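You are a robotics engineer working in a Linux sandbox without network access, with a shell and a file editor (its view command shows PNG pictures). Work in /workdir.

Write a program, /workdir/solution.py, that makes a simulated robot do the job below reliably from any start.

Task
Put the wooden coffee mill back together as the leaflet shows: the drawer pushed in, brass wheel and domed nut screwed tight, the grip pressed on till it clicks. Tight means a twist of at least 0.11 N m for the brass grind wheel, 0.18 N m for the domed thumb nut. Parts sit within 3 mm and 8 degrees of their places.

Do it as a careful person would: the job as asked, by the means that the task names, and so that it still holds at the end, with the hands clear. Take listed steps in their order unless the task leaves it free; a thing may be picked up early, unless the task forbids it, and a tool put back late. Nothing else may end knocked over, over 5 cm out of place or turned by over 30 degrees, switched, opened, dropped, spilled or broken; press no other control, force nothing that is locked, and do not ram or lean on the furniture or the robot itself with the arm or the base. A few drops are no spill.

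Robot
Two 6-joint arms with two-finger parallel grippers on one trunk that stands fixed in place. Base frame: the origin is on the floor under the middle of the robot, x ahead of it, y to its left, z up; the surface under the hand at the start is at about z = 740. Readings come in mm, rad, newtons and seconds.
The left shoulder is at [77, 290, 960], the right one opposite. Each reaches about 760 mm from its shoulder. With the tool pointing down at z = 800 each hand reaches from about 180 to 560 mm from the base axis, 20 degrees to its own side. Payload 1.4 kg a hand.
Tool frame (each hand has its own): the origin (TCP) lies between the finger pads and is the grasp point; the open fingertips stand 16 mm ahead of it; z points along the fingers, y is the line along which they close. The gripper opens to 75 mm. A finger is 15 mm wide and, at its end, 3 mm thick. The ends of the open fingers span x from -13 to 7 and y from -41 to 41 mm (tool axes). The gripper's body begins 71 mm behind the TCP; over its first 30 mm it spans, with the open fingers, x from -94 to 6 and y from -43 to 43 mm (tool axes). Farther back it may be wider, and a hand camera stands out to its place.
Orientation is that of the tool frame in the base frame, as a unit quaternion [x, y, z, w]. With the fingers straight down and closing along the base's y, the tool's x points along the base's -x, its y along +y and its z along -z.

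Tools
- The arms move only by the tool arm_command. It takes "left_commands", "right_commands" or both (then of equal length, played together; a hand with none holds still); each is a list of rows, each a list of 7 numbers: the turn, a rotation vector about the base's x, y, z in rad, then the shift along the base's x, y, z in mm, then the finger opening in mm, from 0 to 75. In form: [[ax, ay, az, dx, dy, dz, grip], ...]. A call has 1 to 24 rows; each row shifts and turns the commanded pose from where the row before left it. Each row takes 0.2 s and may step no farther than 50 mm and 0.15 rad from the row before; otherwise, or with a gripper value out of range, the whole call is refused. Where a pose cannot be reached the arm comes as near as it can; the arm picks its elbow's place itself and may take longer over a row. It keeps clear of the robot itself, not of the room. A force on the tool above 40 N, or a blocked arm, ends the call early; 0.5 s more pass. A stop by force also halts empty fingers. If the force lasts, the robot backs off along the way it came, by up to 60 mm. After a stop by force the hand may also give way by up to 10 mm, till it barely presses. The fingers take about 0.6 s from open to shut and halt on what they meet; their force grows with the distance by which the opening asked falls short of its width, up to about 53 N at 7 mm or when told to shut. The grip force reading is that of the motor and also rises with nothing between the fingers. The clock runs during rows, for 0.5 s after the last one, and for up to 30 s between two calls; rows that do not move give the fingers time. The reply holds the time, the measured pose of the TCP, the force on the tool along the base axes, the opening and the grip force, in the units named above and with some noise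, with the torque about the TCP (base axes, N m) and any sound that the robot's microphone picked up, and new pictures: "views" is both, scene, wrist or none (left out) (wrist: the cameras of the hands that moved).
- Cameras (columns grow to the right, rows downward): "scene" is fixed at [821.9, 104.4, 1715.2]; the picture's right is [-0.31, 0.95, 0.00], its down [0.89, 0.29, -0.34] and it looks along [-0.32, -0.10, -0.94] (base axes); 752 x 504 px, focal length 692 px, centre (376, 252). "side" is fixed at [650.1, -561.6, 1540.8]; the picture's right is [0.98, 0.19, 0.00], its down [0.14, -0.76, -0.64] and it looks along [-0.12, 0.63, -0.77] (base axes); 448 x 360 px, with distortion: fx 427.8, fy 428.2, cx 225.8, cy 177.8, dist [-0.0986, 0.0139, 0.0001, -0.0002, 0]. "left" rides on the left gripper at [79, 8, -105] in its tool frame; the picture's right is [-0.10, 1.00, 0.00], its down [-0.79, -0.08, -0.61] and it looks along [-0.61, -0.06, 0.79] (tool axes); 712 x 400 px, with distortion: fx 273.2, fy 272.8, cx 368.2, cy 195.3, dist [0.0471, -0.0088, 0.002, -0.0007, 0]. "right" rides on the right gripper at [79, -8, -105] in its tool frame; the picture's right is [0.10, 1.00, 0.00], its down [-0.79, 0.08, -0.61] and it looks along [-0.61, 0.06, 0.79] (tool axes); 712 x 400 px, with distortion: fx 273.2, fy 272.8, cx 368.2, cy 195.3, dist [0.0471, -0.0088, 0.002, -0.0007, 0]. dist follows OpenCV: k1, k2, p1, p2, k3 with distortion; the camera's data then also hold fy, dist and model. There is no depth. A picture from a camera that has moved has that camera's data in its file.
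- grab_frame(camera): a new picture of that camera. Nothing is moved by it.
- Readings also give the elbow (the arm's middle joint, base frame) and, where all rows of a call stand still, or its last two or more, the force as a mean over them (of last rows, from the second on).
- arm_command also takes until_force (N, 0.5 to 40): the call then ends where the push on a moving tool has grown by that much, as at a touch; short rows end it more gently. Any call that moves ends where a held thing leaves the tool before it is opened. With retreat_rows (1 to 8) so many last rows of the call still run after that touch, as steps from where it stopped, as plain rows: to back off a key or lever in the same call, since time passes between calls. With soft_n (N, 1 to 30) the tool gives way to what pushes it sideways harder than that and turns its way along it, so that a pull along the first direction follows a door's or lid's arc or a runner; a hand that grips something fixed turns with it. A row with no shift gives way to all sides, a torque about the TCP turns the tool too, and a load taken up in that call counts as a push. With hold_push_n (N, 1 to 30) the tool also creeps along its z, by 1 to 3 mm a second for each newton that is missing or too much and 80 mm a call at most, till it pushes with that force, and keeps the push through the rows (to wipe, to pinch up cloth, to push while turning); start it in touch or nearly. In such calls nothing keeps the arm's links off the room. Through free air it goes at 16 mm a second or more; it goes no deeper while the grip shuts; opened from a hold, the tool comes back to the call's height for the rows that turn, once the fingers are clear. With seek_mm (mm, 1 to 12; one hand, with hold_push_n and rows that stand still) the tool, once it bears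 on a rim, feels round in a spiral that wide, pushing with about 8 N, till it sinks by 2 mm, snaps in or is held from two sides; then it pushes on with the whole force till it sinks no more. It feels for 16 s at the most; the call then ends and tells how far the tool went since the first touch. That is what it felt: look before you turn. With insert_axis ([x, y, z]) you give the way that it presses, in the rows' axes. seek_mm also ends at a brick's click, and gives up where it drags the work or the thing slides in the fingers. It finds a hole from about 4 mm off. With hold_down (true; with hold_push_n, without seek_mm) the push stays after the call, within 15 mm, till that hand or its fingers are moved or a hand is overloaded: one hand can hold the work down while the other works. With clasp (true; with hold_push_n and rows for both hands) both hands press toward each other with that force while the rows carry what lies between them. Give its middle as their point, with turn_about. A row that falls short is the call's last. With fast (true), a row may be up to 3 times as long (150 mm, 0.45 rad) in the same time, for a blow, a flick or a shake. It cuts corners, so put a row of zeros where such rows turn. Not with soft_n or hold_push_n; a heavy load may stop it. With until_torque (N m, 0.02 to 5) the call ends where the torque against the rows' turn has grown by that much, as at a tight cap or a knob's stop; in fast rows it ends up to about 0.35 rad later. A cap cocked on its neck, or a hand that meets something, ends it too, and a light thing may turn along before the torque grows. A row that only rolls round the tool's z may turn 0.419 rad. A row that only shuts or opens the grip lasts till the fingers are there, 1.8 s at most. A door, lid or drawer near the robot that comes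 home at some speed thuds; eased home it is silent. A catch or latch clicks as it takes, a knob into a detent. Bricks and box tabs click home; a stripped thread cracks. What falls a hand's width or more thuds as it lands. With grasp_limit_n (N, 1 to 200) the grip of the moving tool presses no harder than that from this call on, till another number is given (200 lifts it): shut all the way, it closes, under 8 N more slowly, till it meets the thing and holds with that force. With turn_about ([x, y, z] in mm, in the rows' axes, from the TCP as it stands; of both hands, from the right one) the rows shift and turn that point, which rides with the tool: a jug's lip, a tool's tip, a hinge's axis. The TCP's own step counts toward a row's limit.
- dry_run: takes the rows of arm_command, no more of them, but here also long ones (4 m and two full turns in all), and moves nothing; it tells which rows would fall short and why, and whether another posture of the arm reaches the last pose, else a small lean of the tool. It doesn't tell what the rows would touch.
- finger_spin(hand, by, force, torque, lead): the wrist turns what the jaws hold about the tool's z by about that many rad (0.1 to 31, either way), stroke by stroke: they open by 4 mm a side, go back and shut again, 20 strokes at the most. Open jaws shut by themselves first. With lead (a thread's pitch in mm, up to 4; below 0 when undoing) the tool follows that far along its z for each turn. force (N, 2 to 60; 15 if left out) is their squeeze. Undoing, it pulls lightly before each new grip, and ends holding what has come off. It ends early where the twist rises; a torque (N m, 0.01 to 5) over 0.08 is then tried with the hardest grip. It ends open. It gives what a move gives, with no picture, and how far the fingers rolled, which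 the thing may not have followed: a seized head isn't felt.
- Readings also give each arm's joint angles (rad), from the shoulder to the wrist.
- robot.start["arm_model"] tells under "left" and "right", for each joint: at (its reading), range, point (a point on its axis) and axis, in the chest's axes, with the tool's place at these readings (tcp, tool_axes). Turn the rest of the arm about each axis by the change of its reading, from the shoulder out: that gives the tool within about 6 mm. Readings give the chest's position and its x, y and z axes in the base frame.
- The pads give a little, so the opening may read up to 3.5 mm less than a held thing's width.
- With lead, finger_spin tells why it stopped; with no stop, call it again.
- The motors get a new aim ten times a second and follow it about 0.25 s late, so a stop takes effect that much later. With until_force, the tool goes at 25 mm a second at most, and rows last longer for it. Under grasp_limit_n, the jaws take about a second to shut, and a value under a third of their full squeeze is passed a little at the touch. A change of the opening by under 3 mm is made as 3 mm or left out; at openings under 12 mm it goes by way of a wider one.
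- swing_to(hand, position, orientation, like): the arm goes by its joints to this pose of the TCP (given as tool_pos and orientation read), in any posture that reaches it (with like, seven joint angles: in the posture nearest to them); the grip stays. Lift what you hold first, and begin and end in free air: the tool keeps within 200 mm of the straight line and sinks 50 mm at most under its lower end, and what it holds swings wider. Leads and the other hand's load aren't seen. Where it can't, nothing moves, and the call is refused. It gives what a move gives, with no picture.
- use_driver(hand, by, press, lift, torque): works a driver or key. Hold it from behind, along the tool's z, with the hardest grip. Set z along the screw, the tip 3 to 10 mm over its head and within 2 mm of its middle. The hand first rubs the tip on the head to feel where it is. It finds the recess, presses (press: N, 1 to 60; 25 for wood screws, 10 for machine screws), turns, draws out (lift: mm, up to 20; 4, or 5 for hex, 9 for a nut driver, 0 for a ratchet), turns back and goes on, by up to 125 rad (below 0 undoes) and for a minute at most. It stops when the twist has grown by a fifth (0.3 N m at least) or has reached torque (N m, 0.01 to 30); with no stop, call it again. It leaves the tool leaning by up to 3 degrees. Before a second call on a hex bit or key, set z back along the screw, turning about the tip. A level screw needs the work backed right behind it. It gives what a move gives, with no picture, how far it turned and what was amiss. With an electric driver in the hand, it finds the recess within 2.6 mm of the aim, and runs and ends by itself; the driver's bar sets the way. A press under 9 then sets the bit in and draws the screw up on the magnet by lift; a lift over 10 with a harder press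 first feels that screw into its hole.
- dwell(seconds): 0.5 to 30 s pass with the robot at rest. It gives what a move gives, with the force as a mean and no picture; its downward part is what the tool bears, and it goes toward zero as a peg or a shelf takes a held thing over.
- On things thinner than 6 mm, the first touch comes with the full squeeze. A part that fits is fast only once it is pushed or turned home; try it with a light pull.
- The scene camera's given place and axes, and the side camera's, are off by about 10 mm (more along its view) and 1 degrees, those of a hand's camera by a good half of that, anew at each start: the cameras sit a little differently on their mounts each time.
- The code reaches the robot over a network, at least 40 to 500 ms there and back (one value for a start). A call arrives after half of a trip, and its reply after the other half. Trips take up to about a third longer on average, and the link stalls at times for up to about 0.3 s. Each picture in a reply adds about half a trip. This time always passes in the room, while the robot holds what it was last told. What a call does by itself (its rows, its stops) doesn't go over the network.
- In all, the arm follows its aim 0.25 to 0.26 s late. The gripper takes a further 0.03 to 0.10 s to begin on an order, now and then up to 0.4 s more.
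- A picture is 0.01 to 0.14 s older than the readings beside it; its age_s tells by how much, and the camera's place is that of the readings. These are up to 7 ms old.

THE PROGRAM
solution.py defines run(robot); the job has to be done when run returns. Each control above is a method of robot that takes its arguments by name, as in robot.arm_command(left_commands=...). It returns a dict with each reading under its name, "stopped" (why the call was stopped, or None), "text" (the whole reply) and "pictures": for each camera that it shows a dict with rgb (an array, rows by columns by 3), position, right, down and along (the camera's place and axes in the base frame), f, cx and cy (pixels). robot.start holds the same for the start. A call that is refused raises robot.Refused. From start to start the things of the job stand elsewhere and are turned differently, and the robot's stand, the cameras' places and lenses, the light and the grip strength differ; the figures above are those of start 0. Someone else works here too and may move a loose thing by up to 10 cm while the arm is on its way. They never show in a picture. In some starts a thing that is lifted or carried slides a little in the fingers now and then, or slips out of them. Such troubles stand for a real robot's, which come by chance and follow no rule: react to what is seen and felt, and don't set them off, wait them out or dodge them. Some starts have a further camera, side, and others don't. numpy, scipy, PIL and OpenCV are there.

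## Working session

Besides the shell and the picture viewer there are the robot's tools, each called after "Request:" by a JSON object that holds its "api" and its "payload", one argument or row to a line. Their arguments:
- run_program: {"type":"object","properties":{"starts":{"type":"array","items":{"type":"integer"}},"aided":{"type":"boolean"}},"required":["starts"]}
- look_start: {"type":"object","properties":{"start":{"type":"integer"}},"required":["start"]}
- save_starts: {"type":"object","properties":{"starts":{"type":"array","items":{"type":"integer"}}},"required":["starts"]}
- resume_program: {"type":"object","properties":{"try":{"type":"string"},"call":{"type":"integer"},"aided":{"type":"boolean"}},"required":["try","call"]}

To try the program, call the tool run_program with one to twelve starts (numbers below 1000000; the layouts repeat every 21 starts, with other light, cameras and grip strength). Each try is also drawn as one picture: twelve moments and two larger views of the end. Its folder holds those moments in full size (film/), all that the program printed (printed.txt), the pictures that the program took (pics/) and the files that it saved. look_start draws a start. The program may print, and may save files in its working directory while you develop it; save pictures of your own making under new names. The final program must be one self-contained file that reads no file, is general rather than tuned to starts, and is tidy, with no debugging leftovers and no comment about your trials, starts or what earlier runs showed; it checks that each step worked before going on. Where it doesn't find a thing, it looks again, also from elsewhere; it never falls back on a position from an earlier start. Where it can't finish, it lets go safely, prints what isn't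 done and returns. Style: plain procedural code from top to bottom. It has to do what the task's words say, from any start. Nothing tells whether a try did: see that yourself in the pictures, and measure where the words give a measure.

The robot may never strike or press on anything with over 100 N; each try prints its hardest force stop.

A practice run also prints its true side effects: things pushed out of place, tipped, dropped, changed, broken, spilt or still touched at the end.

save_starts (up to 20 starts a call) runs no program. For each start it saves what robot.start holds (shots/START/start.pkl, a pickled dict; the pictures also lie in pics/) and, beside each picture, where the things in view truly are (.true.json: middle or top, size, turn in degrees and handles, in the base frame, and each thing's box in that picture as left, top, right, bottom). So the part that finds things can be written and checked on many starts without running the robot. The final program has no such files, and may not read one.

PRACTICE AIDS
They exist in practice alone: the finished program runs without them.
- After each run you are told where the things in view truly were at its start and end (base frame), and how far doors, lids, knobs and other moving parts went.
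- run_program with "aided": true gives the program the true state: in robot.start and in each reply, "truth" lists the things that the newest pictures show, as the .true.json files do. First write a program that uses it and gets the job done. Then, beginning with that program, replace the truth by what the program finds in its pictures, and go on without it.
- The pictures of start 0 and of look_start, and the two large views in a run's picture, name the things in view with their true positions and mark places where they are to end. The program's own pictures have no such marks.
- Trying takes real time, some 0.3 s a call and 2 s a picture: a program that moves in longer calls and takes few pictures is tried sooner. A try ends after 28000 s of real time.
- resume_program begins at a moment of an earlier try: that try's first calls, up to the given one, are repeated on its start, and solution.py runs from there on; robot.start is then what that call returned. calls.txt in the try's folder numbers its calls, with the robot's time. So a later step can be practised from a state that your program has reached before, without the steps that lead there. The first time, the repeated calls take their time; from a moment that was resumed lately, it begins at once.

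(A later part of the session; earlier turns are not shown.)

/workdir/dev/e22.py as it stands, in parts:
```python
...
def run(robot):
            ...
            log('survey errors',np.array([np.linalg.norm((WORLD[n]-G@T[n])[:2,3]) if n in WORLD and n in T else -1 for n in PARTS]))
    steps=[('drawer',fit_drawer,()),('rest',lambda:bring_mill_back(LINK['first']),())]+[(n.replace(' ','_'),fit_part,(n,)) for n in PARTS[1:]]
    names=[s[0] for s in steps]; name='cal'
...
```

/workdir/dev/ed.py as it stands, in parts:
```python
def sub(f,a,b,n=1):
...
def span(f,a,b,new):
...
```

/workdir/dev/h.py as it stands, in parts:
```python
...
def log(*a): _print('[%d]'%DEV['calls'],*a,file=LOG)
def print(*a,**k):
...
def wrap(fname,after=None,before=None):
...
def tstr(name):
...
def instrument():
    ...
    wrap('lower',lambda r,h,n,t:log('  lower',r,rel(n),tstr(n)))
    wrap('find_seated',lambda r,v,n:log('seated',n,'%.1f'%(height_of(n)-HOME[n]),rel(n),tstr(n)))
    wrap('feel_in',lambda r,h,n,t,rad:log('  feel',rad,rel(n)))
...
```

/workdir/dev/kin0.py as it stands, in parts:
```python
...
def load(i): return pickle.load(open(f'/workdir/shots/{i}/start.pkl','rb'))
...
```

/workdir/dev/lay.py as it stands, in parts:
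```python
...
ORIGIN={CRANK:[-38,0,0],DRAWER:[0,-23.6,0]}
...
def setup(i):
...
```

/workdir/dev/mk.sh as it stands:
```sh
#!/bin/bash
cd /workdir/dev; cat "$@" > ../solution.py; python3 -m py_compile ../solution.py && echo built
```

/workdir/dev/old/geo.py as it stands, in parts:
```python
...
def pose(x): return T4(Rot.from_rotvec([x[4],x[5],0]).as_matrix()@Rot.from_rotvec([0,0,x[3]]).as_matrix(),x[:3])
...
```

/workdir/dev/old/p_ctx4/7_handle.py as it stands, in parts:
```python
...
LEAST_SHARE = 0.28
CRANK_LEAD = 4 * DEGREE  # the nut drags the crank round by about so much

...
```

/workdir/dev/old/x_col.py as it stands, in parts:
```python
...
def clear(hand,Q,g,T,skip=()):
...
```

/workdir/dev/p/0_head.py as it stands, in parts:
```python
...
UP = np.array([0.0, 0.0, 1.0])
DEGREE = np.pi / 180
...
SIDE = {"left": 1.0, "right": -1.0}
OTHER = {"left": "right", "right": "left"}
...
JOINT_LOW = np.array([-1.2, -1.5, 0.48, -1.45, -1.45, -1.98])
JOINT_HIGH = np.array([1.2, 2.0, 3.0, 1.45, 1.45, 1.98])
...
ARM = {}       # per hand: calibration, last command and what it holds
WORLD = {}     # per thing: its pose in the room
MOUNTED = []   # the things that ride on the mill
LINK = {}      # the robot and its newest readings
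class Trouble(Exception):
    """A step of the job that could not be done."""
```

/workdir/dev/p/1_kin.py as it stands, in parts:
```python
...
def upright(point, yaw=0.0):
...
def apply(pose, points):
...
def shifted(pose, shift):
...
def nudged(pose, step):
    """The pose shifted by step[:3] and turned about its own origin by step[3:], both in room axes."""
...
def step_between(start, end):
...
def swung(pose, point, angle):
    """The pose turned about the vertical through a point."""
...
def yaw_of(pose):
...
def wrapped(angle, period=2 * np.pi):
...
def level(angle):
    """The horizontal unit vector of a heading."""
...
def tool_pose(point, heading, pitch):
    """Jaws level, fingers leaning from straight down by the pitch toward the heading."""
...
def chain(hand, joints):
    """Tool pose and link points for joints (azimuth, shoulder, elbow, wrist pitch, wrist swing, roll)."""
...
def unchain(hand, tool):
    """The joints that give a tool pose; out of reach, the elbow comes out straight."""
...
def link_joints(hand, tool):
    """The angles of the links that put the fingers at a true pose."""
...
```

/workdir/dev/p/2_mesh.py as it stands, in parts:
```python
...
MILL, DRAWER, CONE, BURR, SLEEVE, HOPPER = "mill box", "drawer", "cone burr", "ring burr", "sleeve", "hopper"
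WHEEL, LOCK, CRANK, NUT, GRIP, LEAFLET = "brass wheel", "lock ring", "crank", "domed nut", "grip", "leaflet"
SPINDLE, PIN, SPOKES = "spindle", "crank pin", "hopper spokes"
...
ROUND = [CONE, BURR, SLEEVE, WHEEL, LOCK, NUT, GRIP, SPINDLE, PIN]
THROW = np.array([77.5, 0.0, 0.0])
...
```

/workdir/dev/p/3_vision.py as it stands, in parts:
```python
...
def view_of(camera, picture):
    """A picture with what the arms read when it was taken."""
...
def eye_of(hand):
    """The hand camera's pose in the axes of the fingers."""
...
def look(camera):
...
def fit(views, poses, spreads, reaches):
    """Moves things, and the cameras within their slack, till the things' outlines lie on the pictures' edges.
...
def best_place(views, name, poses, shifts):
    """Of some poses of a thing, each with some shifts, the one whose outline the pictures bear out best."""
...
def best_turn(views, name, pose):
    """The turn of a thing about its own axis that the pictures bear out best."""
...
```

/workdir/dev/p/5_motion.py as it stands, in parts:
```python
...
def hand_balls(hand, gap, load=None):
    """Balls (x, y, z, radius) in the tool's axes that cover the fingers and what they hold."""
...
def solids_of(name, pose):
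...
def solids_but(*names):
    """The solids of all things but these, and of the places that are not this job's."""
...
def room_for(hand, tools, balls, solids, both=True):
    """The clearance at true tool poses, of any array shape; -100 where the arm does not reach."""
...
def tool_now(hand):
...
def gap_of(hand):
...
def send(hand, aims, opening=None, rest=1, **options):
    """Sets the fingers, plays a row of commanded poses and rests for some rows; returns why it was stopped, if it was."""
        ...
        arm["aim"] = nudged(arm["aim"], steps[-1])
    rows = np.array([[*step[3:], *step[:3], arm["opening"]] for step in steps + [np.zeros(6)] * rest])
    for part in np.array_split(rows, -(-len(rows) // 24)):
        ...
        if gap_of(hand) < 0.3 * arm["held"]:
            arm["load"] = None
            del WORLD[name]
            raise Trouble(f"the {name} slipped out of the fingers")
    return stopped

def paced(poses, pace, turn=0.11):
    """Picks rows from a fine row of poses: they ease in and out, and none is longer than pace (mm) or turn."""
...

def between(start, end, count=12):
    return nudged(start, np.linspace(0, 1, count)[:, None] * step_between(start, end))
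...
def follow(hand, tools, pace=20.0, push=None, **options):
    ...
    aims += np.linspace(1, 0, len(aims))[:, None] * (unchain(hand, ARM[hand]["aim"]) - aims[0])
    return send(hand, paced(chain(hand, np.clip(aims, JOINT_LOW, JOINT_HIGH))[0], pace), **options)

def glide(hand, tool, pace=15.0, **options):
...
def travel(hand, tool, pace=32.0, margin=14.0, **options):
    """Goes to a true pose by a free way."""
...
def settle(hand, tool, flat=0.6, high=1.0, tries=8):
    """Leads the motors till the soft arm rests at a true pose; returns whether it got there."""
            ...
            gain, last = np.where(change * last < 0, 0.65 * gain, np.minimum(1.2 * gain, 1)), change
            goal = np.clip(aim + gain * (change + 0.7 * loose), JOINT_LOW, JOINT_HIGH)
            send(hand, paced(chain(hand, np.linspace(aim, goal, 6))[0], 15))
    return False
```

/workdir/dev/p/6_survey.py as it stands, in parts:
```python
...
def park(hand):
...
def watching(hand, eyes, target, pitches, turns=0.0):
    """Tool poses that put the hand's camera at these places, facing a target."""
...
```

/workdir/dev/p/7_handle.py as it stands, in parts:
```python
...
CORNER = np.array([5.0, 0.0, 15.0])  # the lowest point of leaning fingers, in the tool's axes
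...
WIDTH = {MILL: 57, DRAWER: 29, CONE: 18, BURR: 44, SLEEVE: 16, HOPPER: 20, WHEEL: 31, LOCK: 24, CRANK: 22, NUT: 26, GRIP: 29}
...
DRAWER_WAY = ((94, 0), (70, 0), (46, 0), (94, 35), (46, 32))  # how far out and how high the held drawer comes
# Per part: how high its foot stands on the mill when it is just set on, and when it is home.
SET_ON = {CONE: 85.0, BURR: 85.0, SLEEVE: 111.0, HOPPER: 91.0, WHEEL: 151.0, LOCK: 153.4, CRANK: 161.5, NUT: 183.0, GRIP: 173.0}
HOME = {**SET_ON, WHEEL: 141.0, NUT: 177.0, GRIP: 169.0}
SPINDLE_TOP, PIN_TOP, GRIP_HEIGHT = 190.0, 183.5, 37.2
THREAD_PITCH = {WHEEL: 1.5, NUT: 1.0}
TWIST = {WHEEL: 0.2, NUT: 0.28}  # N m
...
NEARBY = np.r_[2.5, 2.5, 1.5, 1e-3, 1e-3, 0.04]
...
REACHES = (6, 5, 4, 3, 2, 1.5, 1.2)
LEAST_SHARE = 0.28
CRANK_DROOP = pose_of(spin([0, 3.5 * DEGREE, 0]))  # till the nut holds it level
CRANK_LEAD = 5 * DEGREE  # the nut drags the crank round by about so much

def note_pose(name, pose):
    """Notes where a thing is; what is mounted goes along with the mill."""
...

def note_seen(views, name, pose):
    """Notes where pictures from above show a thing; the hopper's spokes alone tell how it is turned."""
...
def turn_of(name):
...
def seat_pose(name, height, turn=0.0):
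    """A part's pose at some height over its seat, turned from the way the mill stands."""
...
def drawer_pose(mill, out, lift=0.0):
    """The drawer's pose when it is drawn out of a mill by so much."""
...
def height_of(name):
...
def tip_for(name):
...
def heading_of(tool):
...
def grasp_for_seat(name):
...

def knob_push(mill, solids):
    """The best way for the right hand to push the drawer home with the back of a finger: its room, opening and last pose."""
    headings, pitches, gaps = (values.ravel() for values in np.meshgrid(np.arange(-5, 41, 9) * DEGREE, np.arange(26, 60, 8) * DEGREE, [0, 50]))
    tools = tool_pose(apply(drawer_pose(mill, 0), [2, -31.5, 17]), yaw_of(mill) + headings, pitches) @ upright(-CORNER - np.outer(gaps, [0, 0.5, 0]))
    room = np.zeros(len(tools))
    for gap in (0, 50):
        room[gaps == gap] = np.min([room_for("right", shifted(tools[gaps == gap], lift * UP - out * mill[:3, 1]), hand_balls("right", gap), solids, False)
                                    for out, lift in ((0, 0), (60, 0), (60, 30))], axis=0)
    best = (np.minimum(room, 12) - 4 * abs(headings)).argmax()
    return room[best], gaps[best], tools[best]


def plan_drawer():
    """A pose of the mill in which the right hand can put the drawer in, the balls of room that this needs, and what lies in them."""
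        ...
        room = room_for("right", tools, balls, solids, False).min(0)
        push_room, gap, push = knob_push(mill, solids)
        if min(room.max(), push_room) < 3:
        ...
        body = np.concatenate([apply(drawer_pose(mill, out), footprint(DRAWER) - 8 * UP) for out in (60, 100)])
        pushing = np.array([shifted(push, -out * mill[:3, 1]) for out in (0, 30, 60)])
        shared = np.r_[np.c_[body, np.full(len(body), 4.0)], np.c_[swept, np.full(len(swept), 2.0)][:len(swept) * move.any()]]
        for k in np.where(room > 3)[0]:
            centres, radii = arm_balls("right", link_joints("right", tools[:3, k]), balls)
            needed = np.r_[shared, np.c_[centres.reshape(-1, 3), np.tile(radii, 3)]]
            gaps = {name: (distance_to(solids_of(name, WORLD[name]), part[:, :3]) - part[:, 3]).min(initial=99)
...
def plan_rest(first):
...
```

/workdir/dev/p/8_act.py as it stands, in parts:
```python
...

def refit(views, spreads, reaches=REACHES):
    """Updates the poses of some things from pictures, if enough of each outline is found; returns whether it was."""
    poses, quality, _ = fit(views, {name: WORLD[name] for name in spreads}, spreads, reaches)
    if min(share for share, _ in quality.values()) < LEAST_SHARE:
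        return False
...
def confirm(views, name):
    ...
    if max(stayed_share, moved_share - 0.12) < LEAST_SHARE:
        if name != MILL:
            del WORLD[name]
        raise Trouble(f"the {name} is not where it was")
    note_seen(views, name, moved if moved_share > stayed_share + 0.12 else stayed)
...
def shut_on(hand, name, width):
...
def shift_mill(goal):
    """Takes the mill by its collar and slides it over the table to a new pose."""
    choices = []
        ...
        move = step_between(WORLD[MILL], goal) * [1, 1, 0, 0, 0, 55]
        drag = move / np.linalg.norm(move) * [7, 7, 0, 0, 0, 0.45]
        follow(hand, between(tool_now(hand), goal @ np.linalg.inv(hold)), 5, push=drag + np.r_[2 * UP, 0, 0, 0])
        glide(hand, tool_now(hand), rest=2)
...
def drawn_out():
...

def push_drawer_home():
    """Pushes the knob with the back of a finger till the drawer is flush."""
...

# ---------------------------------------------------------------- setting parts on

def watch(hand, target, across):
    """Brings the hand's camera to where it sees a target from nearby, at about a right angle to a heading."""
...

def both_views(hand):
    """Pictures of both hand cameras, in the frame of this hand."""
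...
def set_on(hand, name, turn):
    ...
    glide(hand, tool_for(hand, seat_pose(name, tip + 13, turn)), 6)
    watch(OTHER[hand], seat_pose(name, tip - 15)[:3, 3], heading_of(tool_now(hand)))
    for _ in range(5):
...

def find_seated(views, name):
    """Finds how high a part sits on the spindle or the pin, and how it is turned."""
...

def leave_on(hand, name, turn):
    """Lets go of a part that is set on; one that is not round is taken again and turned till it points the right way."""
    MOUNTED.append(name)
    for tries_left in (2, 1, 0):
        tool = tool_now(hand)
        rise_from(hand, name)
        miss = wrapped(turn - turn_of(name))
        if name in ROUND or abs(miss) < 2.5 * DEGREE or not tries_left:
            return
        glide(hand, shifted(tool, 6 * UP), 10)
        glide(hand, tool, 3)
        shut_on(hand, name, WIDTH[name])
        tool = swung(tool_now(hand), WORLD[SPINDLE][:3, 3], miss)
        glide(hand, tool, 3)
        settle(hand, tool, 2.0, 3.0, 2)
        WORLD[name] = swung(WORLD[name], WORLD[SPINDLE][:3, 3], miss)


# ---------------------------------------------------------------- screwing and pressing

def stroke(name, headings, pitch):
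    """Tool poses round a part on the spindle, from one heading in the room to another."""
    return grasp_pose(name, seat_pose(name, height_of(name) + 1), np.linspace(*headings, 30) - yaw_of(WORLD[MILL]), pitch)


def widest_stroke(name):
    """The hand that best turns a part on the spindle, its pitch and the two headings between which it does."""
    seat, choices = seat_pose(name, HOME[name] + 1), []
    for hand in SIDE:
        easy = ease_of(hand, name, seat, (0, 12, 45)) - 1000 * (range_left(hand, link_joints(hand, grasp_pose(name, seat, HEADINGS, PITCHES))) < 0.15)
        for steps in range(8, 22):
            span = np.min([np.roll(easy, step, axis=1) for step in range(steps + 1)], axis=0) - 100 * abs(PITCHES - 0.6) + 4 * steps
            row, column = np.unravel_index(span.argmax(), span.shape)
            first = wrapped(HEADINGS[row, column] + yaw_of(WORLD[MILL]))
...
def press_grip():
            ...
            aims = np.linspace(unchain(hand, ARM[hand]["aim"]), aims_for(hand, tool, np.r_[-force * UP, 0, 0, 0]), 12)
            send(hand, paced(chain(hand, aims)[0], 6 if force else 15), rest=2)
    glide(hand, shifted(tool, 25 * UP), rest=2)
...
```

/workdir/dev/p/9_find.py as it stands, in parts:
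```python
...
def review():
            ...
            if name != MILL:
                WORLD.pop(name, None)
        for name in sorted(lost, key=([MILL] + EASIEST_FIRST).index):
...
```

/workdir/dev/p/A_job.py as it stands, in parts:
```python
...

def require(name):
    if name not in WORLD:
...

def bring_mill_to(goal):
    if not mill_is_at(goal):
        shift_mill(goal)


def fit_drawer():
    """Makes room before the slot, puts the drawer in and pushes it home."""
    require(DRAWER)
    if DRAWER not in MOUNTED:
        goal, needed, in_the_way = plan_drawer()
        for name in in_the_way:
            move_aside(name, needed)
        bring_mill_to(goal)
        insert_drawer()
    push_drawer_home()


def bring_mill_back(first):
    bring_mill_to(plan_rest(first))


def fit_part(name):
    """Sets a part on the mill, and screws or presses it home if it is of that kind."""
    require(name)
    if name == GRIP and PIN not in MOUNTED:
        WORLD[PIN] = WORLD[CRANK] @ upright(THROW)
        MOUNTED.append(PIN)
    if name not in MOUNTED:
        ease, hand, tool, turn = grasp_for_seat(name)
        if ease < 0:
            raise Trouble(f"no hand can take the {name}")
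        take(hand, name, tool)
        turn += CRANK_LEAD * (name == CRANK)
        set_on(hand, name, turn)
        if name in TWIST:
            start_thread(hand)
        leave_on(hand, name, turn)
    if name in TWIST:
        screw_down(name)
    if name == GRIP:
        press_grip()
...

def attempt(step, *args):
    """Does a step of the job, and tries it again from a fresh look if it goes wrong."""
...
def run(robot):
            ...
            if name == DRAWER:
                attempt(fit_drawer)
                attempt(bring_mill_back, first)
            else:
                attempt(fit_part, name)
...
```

View /workdir/v/a.png

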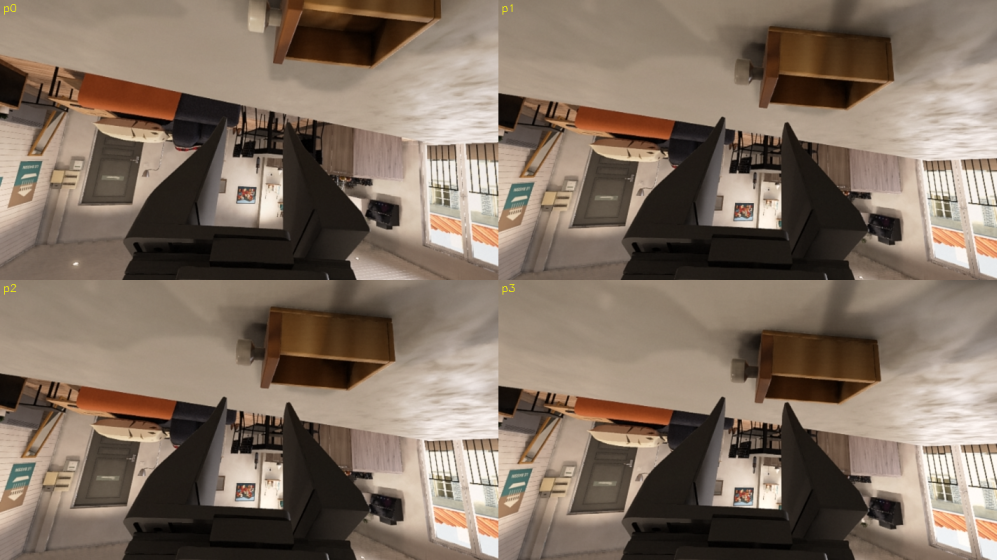

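```bash
cd /workdir/dev; cat ed.py; cat > /tmp/e.py <<'E'
from ed import *
span('p/5_motion.py','def paced(','def between(','''def paced(hand, aims, pace):
    """Picks poses along a fine row of joint angles: they ease in and out, and no step is much longer than pace (mm)."""
    poses = chain(hand, np.clip(aims, JOINT_LOW, JOINT_HIGH))[0]
    steps = step_between(poses[:-1], poses[1:])
    turns = np.maximum(np.linalg.norm(steps[:, 3:], axis=1), abs(np.diff(aims, axis=0)).max(1))
    length = np.r_[0, np.cumsum(np.maximum(np.linalg.norm(steps[:, :3], axis=1) / pace, turns / min(0.11, 0.02 * pace)) + 1e-9)]
    count = int(np.ceil(length[-1] + min(2.5, 2 * length[-1])))
    speed = np.minimum(np.minimum(np.arange(1, count + 1), np.arange(count, 0, -1)), 3)
    at = np.interp(np.cumsum(speed) / speed.sum() * length[-1], length, np.arange(len(poses)))
    index = np.minimum(at.astype(int), len(steps) - 1)
    return nudged(poses[index], steps[index] * (at - index)[:, None])


''')
sub('p/5_motion.py','paced(chain(hand, np.clip(aims, JOINT_LOW, JOINT_HIGH))[0], pace)','paced(hand, aims, pace)')
sub('p/5_motion.py','''            goal = np.clip(aim + gain * (change + 0.7 * loose), JOINT_LOW, JOINT_HIGH)
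            send(hand, paced(chain(hand, np.linspace(aim, goal, 6))[0], 15))''','''            send(hand, paced(hand, np.linspace(aim, aim + gain * (change + 0.7 * loose), 6), 15))''')
sub('p/8_act.py','paced(chain(hand, aims)[0], 6 if force else 15)','paced(hand, aims, 6 if force else 15)')
sub('p/5_motion.py','''    rows = np.array([[*step[3:]''','''    # A stretched arm goes on swinging for a while.
    rest += 5 * (unchain(hand, arm["aim"])[2] < 0.85)
    rows = np.array([[*step[3:]''')
sub('p/5_motion.py','''            arm["load"] = None
            del WORLD[name]
''','''            arm["load"] = None
            forget(name)
''')
sub('p/7_handle.py','def note_seen(','''def forget(name):
    WORLD.pop(name, None)
    if name in MOUNTED:
        MOUNTED.remove(name)


def note_seen(''')
sub('p/8_act.py','''        if name != MILL:
            del WORLD[name]
''','''        if name != MILL:
            forget(name)
''')
sub('p/9_find.py','WORLD.pop(name, None)','forget(name)')
sub('p/8_act.py','5, push=drag + np.r_[2 * UP, 0, 0, 0])','1.5, push=drag + np.r_[4 * UP, 0, 0, 0])')
sub('p/8_act.py','[7, 7, 0, 0, 0, 0.45]','[5, 5, 0, 0, 0, 0.33]')
sub('p/8_act.py','slides it over the table to a new pose."""','slides it to a new pose, so gently that the drawer is not shaken out."""')
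E
python3 /tmp/e.py; grep -n "paced" p/*.py | wc -l; cat > t36.py <<'E'
from lay import *
import time
for i in range(21):
    setup(i); t=time.time()
    try:
        g,needed,way=plan_drawer(); m=step_between(WORLD[MILL],g); note_pose(MILL,g)
        rs=[knob_push(g@upright([0,0,0],a*DEGREE),solids_but(DRAWER,MILL,SPINDLE,*way)+solids_of(MILL,g@upright([0,0,0],a*DEGREE)))[0] for a in (0,4)]
        print(i,m[:2],'%.0f'%np.degrees(m[5]),way,np.array(rs),'%.0fs'%(time.time()-t))
    except Trouble as e: print(i,e)
E
python3 t36.py
```

```text
def sub(f,a,b,n=1):
    f='/workdir/dev/'+f; s=open(f).read(); assert a in s,(f,a); open(f,'w').write(s.replace(a,b) if n==0 else s.replace(a,b,n))
def span(f,a,b,new):
    f='/workdir/dev/'+f; s=open(f).read(); i=s.index(a); j=s.index(b,i) if b else len(s); open(f,'w').write(s[:i]+new+s[j:])
4
0 [0. 0.] -48 ['drawer'] [11.8 11.8] 11s
1 [0. 0.] -40 [] [ 9.4 11.4] 10s
2 [0. 0.] -8 [] [5.7 5.7] 8s
3 [0. 0.] -48 ['drawer'] [12.5 12.5] 17s
4 [0. 0.] -24 [] [5.7 5.7] 8s
5 [0. 0.] -64 [] [7. 7.] 14s
6 [  0. -15.] -32 [] [11.8  5.7] 6s
7 [0. 0.] -32 [] [5.3 3.9] 8s
8 [0. 0.] -32 [] [ 5.7 -1.5] 10s
9 [0. 0.] -32 [] [14.6 11.8] 8s
10 [0. 0.] -40 [] [ 5.7 -1.5] 10s
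11 [0. 0.] -24 [] [ 6.6 -0. ] 6s
12 [15. 15.] -24 [] [5.7 5.7] 6s
13 [0. 0.] 0 ['drawer'] [ 3.2 -1.5] 12s
14 [0. 0.] -16 [] [11.8 11.8] 7s
15 [0. 0.] -48 [] [11.   9.4] 7s
16 [0. 0.] -8 [] [5.7 5.7] 8s
17 [15.  0.] -8 [] [ 5.7 -1.5] 5s
18 [15. 15.] -64 [] [7. 7.] 12s
19 [0. 0.] -32 ['cone burr'] [11.8  8.2] 9sTraceback (most recent call last):
  File "/tmp/e.py", line 1, in <module>
    from ed import *
ModuleNotFoundError: No module named 'ed'
Traceback (most recent call last):
  File "/workdir/dev/t36.py", line 4, in <module>
    setup(i); t=time.time()
    ~~~~~^^^
  File "/workdir/dev/lay.py", line 9, in setup
    WORLD.clear(); WORLD.update(true_world(kin0.truth(i))); r={}; WORLD[SPINDLE]=WORLD[MILL]; MOUNTED[:]=[SPINDLE]; WORLD.setdefault(LEAFLET,upright([272,WORLD[MILL][1,3]+7,TABLE],np.pi/2))
                                                                                 ~~~~~^^^^^^
KeyError: 'mill box'
```

```bash
cd /workdir/dev; PYTHONPATH=. python3 /tmp/e.py; cat > /tmp/e.py <<'E'
from ed import *
span('p/7_handle.py','def knob_push(','def plan_drawer(','''def knob_push(mill, solids):
    """The best way for the right hand to push the drawer home with the back of a finger: its room and its last pose."""
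    headings, pitches = (values.ravel() for values in np.meshgrid(np.arange(-5, 41, 4) * DEGREE, np.arange(26, 60, 4) * DEGREE))
    tools = tool_pose(apply(drawer_pose(mill, 0), [2, -31.5, 17]), yaw_of(mill) + headings, pitches) @ upright(-CORNER)
    room = np.min([room_for("right", shifted(tools, lift * UP - out * mill[:3, 1]), hand_balls("right", 0), solids, False)
                   for out, lift in ((0, 0), (60, 0), (60, 30))], axis=0)
    best = (np.minimum(room, 12) - 4 * abs(headings)).argmax()
    return room[best], tools[best]


''')
sub('p/7_handle.py','push_room, gap, push = knob_push(mill, solids)','push_room, push = knob_push(mill, solids)')
sub('p/7_handle.py','''        pushing = np.array([shifted(push, -out * mill[:3, 1]) for out in (0, 30, 60)])
''','''        pushing = np.array([shifted(push, -out * mill[:3, 1]) for out in (0, 50)])
''')
sub('p/7_handle.py','''link_joints("right", tools[:3, k]), balls)
            needed = np.r_[shared, np.c_[centres.reshape(-1, 3), np.tile(radii, 3)]]''','''link_joints("right", np.r_[tools[:3, k], pushing]), balls)
            needed = np.r_[shared, np.c_[centres.reshape(-1, 3), np.tile(radii, 5)]]''')
E
PYTHONPATH=. python3 /tmp/e.py; sed -i 's/range(21)/range(20)/' t36.py; python3 t36.py
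```

```text
0 [0. 0.] -48 ['drawer'] [12.2 12.2] 14s
1 [0. 0.] -24 [] [4.3 0.9] 14s
2 [0. 0.] 0 [] [4.1 0.9] 1s
3 [  0. -30.] -32 ['drawer'] [13.6 12.2] 19s
4 [0. 0.] -24 [] [7.8 4.3] 9s
5 [-30.  15.] 0 [] [4.3 0.9] 12s
6 [  0. -15.] -32 [] [12.2 10.4] 6s
7 [-15. -15.] -24 [] [ 4.3 -0. ] 9s
8 [0. 0.] -32 [] [4.3 0.9] 11s
9 [-15. -15.] -16 [] [12.2 10.4] 11s
10 [0. 0.] -40 [] [4.3 0.9] 11s
11 [ 0. 30.] -24 [] [4.3 0.9] 9s
12 [15.  0.] -16 [] [4.3 0.9] 6s
13 [0. 0.] 0 ['drawer'] [3.8 0.9] 15s
14 [0. 0.] -16 [] [12.2 12. ] 9s
15 [ 15. -30.] -48 [] [12.2 11.1] 10s
16 [0. 0.] -8 [] [8.7 4.3] 11s
17 [15.  0.] -8 [] [4.3 0.9] 7s
18 [30. 15.] -72 [] [7.8 7. ] 14s
19 [0. 0.] -32 ['cone burr'] [12.2 10.4] 10s
```

```bash
cd /workdir/dev; cat > /tmp/e.py <<'E'
from ed import *
span('p/8_act.py','def push_drawer_home(','# ---------------------------------------------------------------- setting parts on','''def measure_drawer(view):
    """Finds in a picture how far the drawer stands out of the mill."""
    confirm([view], MILL)
    WORLD[DRAWER] = best_place([view], DRAWER, [drawer_pose(WORLD[MILL], 0)], np.arange(-1, 55, 0.5)[:, None] * -WORLD[MILL][:3, 1])[0]


def push_drawer_home():
    """Pushes the knob with the back of a finger till the drawer is flush."""
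    for beyond in (8, 13, 18):
        room, tool = knob_push(WORLD[MILL], solids_but(DRAWER))
        if room < -3:
            raise Trouble("there is no room to push the drawer home")
        outward = -WORLD[MILL][:3, 1]
        start = shifted(tool, (drawn_out() + 9) * outward)
        travel("right", shifted(start, 30 * UP), opening=0, grasp_limit_n=10)
        glide("right", start, 6)
        settle("right", start, 1.5, 2.0, 3)
        glide("right", shifted(tool, -beyond * outward), 4)
        glide("right", shifted(tool, 14 * outward), 6)
        glide("right", shifted(tool, 14 * outward + 30 * UP), 10, rest=2)
        measure_drawer(look("right"))
        if drawn_out() < FLUSH:
            return
    raise Trouble("the drawer does not go home")


''')
sub('p/7_handle.py','# Per part: how high its foot','FLUSH = 1.8  # a drawer that stands out by less is home\n# Per part: how high its foot')
span('p/8_act.py','def watch(','def both_views(','''def watch(hand, name, height, across):
    """Brings the hand's camera to where it sees a part at some height over its seat, and the seat, at about a right angle to a heading."""
    random = np.random.default_rng(2)
    bearings, slopes = random.uniform(-np.pi, np.pi, 2000), random.uniform(5, 40, 2000) * DEGREE
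    distances, target = random.uniform(190, 280, 2000), seat_pose(name, height)[:3, 3]
    eyes = target + distances[:, None] * (np.sin(slopes)[:, None] * UP - np.cos(slopes)[:, None] * level(bearings))
    tools = watching(hand, eyes, target, np.pi / 2 - slopes - random.uniform(18, 40, 2000) * DEGREE)
    room = room_for(hand, tools, hand_balls(hand, 75), solids_but())
    seat = np.linalg.inv(tools @ eye_of(hand)) @ seat_pose(name, HOME[name])[:, 3]
    merit = (np.minimum(room, 45) - 1000 * (room < 20) - 60 * np.cos(bearings - across) ** 2 - 0.1 * distances - 20 * abs(slopes - 0.3)
             - 8 * (link_joints(hand, tools)[:, 4:] ** 2).sum(1) + 200 * np.minimum(seat[:, 1] / seat[:, 2] + 0.5, 0))
    if merit.max() < -500:
        raise Trouble(f"the {hand} hand finds no place to watch from")
    travel(hand, tools[merit.argmax()], opening=75, rest=2)


''')
sub('p/8_act.py','watch(OTHER[hand], seat_pose(name, tip - 15)[:3, 3], heading_of(tool_now(hand)))','watch(OTHER[hand], name, tip - 15, heading_of(tool_now(hand)))')
span('p/8_act.py','def leave_on(','# ---------------------------------------------------------------- screwing','''def leave_on(hand, name, turn):
    """Lets go of a part that is set on; takes it again if it has caught on an edge or, not being round, points the wrong way."""
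    MOUNTED.append(name)
    for tries_left in (2, 1, 0):
        tool = tool_now(hand)
        rise_from(hand, name)
        miss, caught = wrapped(turn - turn_of(name)) * (name not in ROUND), height_of(name) > SET_ON[name] + CAUGHT
        if not tries_left or not caught and abs(miss) < 2.5 * DEGREE:
            return
        glide(hand, shifted(tool, 6 * UP), 10)
        glide(hand, tool, 3)
        shut_on(hand, name, WIDTH[name])
        ARM[hand]["load"] = name, np.linalg.inv(tool_now(hand)) @ WORLD[name]
        tool = swung(tool_now(hand), WORLD[SPINDLE][:3, 3], miss)
        glide(hand, tool, 3)
        settle(hand, tool, 2.0, 3.0, 2)
        if caught:
            lower(hand, name, turn_of(name))


def look_at_seat(name):
    """Looks from two sides whether a part is on the mill, and how it sits there."""
    for hand in SIDE:
        watch(hand, name, HOME[name] + 25, 45 * DEGREE * SIDE[hand])
    WORLD.setdefault(name, seat_pose(name, HOME[name]))
    if name not in MOUNTED:
        MOUNTED.append(name)
    find_seated(both_views("right"), name, 0.5)
    for hand in SIDE:
        park(hand)


''')
span('p/8_act.py','def find_seated(','def leave_on(','''def find_seated(views, name, least=LEAST_SHARE):
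    """Finds how high a part sits on the spindle or the pin, and how it is turned."""
    refit(views, {MILL: NEARBY})
    pose = seat_pose(name, HOME[name], turn_of(name))
    if name == CRANK:
        pose = best_turn(views, CRANK, pose if NUT in MOUNTED else pose @ CRANK_DROOP)
    WORLD[name] = best_place(views, name, [pose], np.arange(-2, tip_for(name) - HOME[name] + 3)[:, None] * UP)[0]
    if not refit(views, {MILL: NEARBY, name: np.r_[0.7, 0.7, 2, DEGREE, DEGREE, 3 * DEGREE]}, (4, 3, 2, 1.5, 1.2), least):
        forget(name)
        raise Trouble(f"the {name} is not seen on the mill")
    note_seen(views, name, WORLD[name])


''')
sub('p/8_act.py','def refit(views, spreads, reaches=REACHES):','def refit(views, spreads, reaches=REACHES, least=LEAST_SHARE):')
sub('p/8_act.py','quality.values()) < LEAST_SHARE:','quality.values()) < least:')
sub('p/7_handle.py','SPINDLE_TOP, PIN_TOP,','CAUGHT = 4.0  # a part that is seen so much too high has caught on an edge\nSPINDLE_TOP, PIN_TOP,')
sub('p/7_handle.py','CRANK_LEAD = 5','CRANK_LEAD = 4')
span('p/A_job.py','def require(','def attempt(','''def bring_mill_to(goal):
    if not mill_is_at(goal):
        shift_mill(goal)


def fit_drawer(first):
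    """Makes room before the slot, puts the drawer in, pushes it home and brings the mill back near its first pose."""
    if DRAWER not in WORLD:
        raise Trouble("the drawer is not found")
    if DRAWER not in MOUNTED or drawn_out() > FLUSH:
        goal, needed, in_the_way = plan_drawer()
        for name in in_the_way:
            move_aside(name, needed)
        bring_mill_to(goal)
        if DRAWER not in MOUNTED:
            insert_drawer()
        push_drawer_home()
        park("right")
    bring_mill_to(plan_rest(first))
    measure_drawer(look("scene"))
    if drawn_out() > FLUSH:
        raise Trouble("the drawer has slid out again")


def fit_part(name):
    """Sets a part on the mill, and screws or presses it home if it is of that kind."""
    if name == GRIP and PIN not in MOUNTED:
        WORLD[PIN] = WORLD[CRANK] @ upright(THROW)
        MOUNTED.append(PIN)
    if name in MOUNTED or name not in WORLD:
        look_at_seat(name)
    else:
        ease, hand, tool, turn = grasp_for_seat(name)
        if ease < 0:
            raise Trouble(f"no hand can take the {name}")
        take(hand, name, tool)
        turn += CRANK_LEAD * (name == CRANK)
        set_on(hand, name, turn)
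        if name in TWIST:
            start_thread(hand)
        leave_on(hand, name, turn)
    if name in TWIST:
        screw_down(name)
    if name == GRIP:
        press_grip()
    if height_of(name) > HOME[name] + CAUGHT:
        raise Trouble(f"the {name} has not gone down to its place")


def withdraw():
    """Puts back or lets go of whatever is held, and parks both arms."""
    for hand in sorted(SIDE, key=lambda hand: bool(ARM[hand]["load"])):
        if ARM[hand]["load"] and ARM[hand]["load"][0] not in MOUNTED:
            name = ARM[hand]["load"][0]
            if name != DRAWER and np.linalg.norm(WORLD[name][:2, 3] - seat_pose(name, 0)[:2, 3]) < 20:
                glide(hand, shifted(tool_now(hand), max(tip_for(name) + 20 - height_of(name), 1) * UP), 6)
            put_down(hand, ARM[hand]["origin"])
        elif ARM[hand]["opening"] == 0 and gap_of(hand) > 3:
            let_go(hand, 35)
        park(hand)


''')
sub('p/A_job.py','''                attempt(fit_drawer)
                attempt(bring_mill_back, first)
''','''                attempt(fit_drawer, first)
''')
sub('e22.py',"[('drawer',fit_drawer,()),('rest',lambda:bring_mill_back(LINK['first']),())]","[('drawer',lambda:fit_drawer(LINK['first']),())]")
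sub('h.py',"wrap('find_seated',lambda r,v,n:","wrap('measure_drawer',lambda r,v:log('drawer out %.1f'%drawn_out(),v['camera'],tstr(DRAWER)))\n    wrap('find_seated',lambda r,v,n,*a:")
E
PYTHONPATH=. python3 /tmp/e.py; cat > t37.py <<'E'
from lay import *
import json
for S in (0,3,6,8,10,12,13):
    d=f'/workdir/runs/042_start{S}/'; c=pickle.load(open(d+'ck_rest.pkl','rb'))
    ARM.update(c['ARM']); WORLD.clear(); WORLD.update(c['WORLD']); MOUNTED[:]=c['MOUNTED']; LINK.update(c['LINK']); LINK['reading']=c['reading']
    calls=c['DEV']['calls']; out=[]
    fs=sorted(glob.glob(d+'pics/*_scene.png')); n=[int(f.split('/')[-1].split('_')[0]) for f in fs]
    # the review picture right after this checkpoint
    lines=open(d+'calls.txt').read().splitlines()
    T={k:upright([*t['centre'][:2],t['foot_top_z'][0]],np.radians(t['yaw']))@upright(ORIGIN.get(k,[0,0,0])) for k,t in c['DEV']['truth'].items()}
    W=dict(WORLD)
    for f,k in zip(fs,n):
        if calls+15<k<calls+75:
            WORLD.update(W); p=json.load(open(f[:-3]+'json')); p['rgb']=cv2.imread(f)[...,::-1]
            v=view_of('scene',p)
            try:
                r=fit([v],{MILL:WORLD[MILL]},{MILL:NEARBY},REACHES)[1][MILL][0]; measure_drawer(v); out.append((k,round(r,2),round(drawn_out(),1)))
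            except Trouble as e: pass
    print(S,'true %.1f'%(-44.5-(np.linalg.inv(T[MILL])@T[DRAWER])[1,3]),[tuple(map(float,o)) for o in out])
E
python3 t37.py
```

```text
0 true 0.5 [(178.0, 0.86, -0.0), (180.0, 0.84, 0.0), (211.0, 0.76, 1.0), (216.0, 0.81, 1.0), (221.0, 0.84, 0.0)]
3 true 2.4 [(187.0, 0.88, 3.0), (189.0, 0.88, 3.0), (221.0, 0.79, 4.0), (226.0, 0.83, 3.5), (230.0, 0.84, 3.5)]
6 true -0.9 [(173.0, 0.91, 1.5), (175.0, 0.91, 1.5), (202.0, 0.85, 2.0), (207.0, 0.85, -1.0), (211.0, 0.9, 1.5)]
8 true 0.5 [(214.0, 0.91, 2.5), (216.0, 0.91, 1.5), (247.0, 0.64, 2.5), (252.0, 0.71, 3.0), (257.0, 0.9, 2.5)]
10 true 0.5 [(176.0, 0.86, 1.0), (178.0, 0.86, 2.5), (210.0, 0.6, 2.5), (215.0, 0.71, 2.0), (219.0, 0.85, 0.5)]
12 true -0.3 [(162.0, 0.8, -0.5), (167.0, 0.79, -0.5), (169.0, 0.81, -0.5), (202.0, 0.52, -0.5), (207.0, 0.56, 24.0), (211.0, 0.79, -0.5)]
13 true -0.3 [(152.0, 0.79, 3.0), (157.0, 0.89, 1.0), (159.0, 0.89, 1.0), (191.0, 0.85, 1.0), (196.0, 0.85, 1.0), (200.0, 0.86, 1.0)]
```

```bash
cd /workdir/dev; python3 - <<'E'
s=open('t37.py').read()
s=s.replace("r=fit([v],{MILL:WORLD[MILL]},{MILL:NEARBY},REACHES)[1][MILL][0]; measure_drawer(v); out.append((k,round(r,2),round(drawn_out(),1)))",
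"P,q,_=fit([v],{MILL:WORLD[MILL],DRAWER:drawer_pose(WORLD[MILL],0)},{MILL:np.r_[2,2,.1,1e-3,1e-3,.03],DRAWER:np.r_[3,3,.1,1e-3,1e-3,.01]},(4,3,2,1.5,1.2,1)); out.append((round(q[DRAWER][0],2),q[DRAWER][1],round((np.linalg.inv(P[DRAWER])@drawer_pose(P[MILL],0))[1,3],1)))")
open('t37.py','w').write(s)
E
python3 t37.py
```

```text
0 true 0.5 [(1.0, 18.0, -0.1), (1.0, 20.0, -0.1), (1.0, 21.0, 0.3), (0.89, 18.0, 0.1), (0.94, 17.0, -0.1)]
3 true 2.4 [(0.97, 30.0, 2.8), (0.97, 30.0, 2.8), (0.97, 30.0, 2.7), (0.97, 30.0, 2.8), (0.97, 30.0, 2.8)]
6 true -0.9 [(1.0, 15.0, -0.5), (1.0, 15.0, -0.5), (0.87, 15.0, -0.4), (0.93, 15.0, -0.5), (1.0, 15.0, -0.5)]
8 true 0.5 [(1.0, 9.0, 0.8), (1.0, 9.0, 0.8), (1.0, 9.0, 0.7), (1.0, 9.0, 0.9), (1.0, 9.0, 0.9)]
10 true 0.5 [(0.97, 30.0, 1.6), (1.0, 32.0, 1.6), (1.0, 30.0, 1.6), (1.0, 31.0, 1.8), (1.0, 31.0, 1.7)]
12 true -0.3 [(1.0, 7.0, -0.4), (1.0, 7.0, -0.5), (1.0, 7.0, -0.5), (0.86, 7.0, -0.3), (0.33, 6.0, 0.1), (1.0, 7.0, -0.5)]
13 true -0.3 [(0.77, 31.0, -0.1), (1.0, 13.0, -0.1), (1.0, 13.0, -0.1), (1.0, 13.0, -0.2), (1.0, 13.0, -0.1), (1.0, 13.0, -0.1)]
```

```bash
cd /workdir/dev; cat > /tmp/e.py <<'E'
from ed import *
span('p/8_act.py','def measure_drawer(','def push_drawer_home(','''def measure_drawer(view, farthest):
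    """Finds in a picture how far the drawer stands out of the mill."""
    confirm([view], MILL)
    drawer, _ = best_place([view], DRAWER, [drawer_pose(WORLD[MILL], 0)], np.arange(0, farthest, 0.5)[:, None] * -WORLD[MILL][:3, 1])
    level_spread = np.r_[2.5, 2.5, 0.1, 1e-3, 1e-3, 0.02]
    poses = fit([view], {MILL: WORLD[MILL], DRAWER: drawer}, {MILL: level_spread, DRAWER: level_spread}, (4, 3, 2, 1.5, 1.2, 1))[0]
    WORLD[DRAWER] = drawer_pose(WORLD[MILL], (np.linalg.inv(poses[DRAWER]) @ drawer_pose(poses[MILL], 0))[1, 3])


''')
sub('p/8_act.py','measure_drawer(look("right"))','measure_drawer(look("right"), 55)')
span('p/A_job.py','    if DRAWER not in MOUNTED or drawn_out() > FLUSH:','def fit_part(','''    for limit in (2.2, 3.0):
        if DRAWER not in MOUNTED or drawn_out() > FLUSH:
            goal, needed, in_the_way = plan_drawer()
            for name in in_the_way:
                move_aside(name, needed)
            bring_mill_to(goal)
            if DRAWER not in MOUNTED:
                insert_drawer()
            push_drawer_home()
            park("right")
        bring_mill_to(plan_rest(first))
        measure_drawer(look("scene"), 5)
        if drawn_out() < limit:
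            return
    raise Trouble("the drawer slides out again")


''')
sub('h.py',"wrap('measure_drawer',lambda r,v:","wrap('measure_drawer',lambda r,v,f:")
E
PYTHONPATH=. python3 /tmp/e.py; ./mk.sh p/*.py h.py e22.py; df -h /workdir | tail -1; du -sh ../runs
```

```text
built
/dev/vda        252G  5.2G   77G   7% /
3.2G	../runs
```

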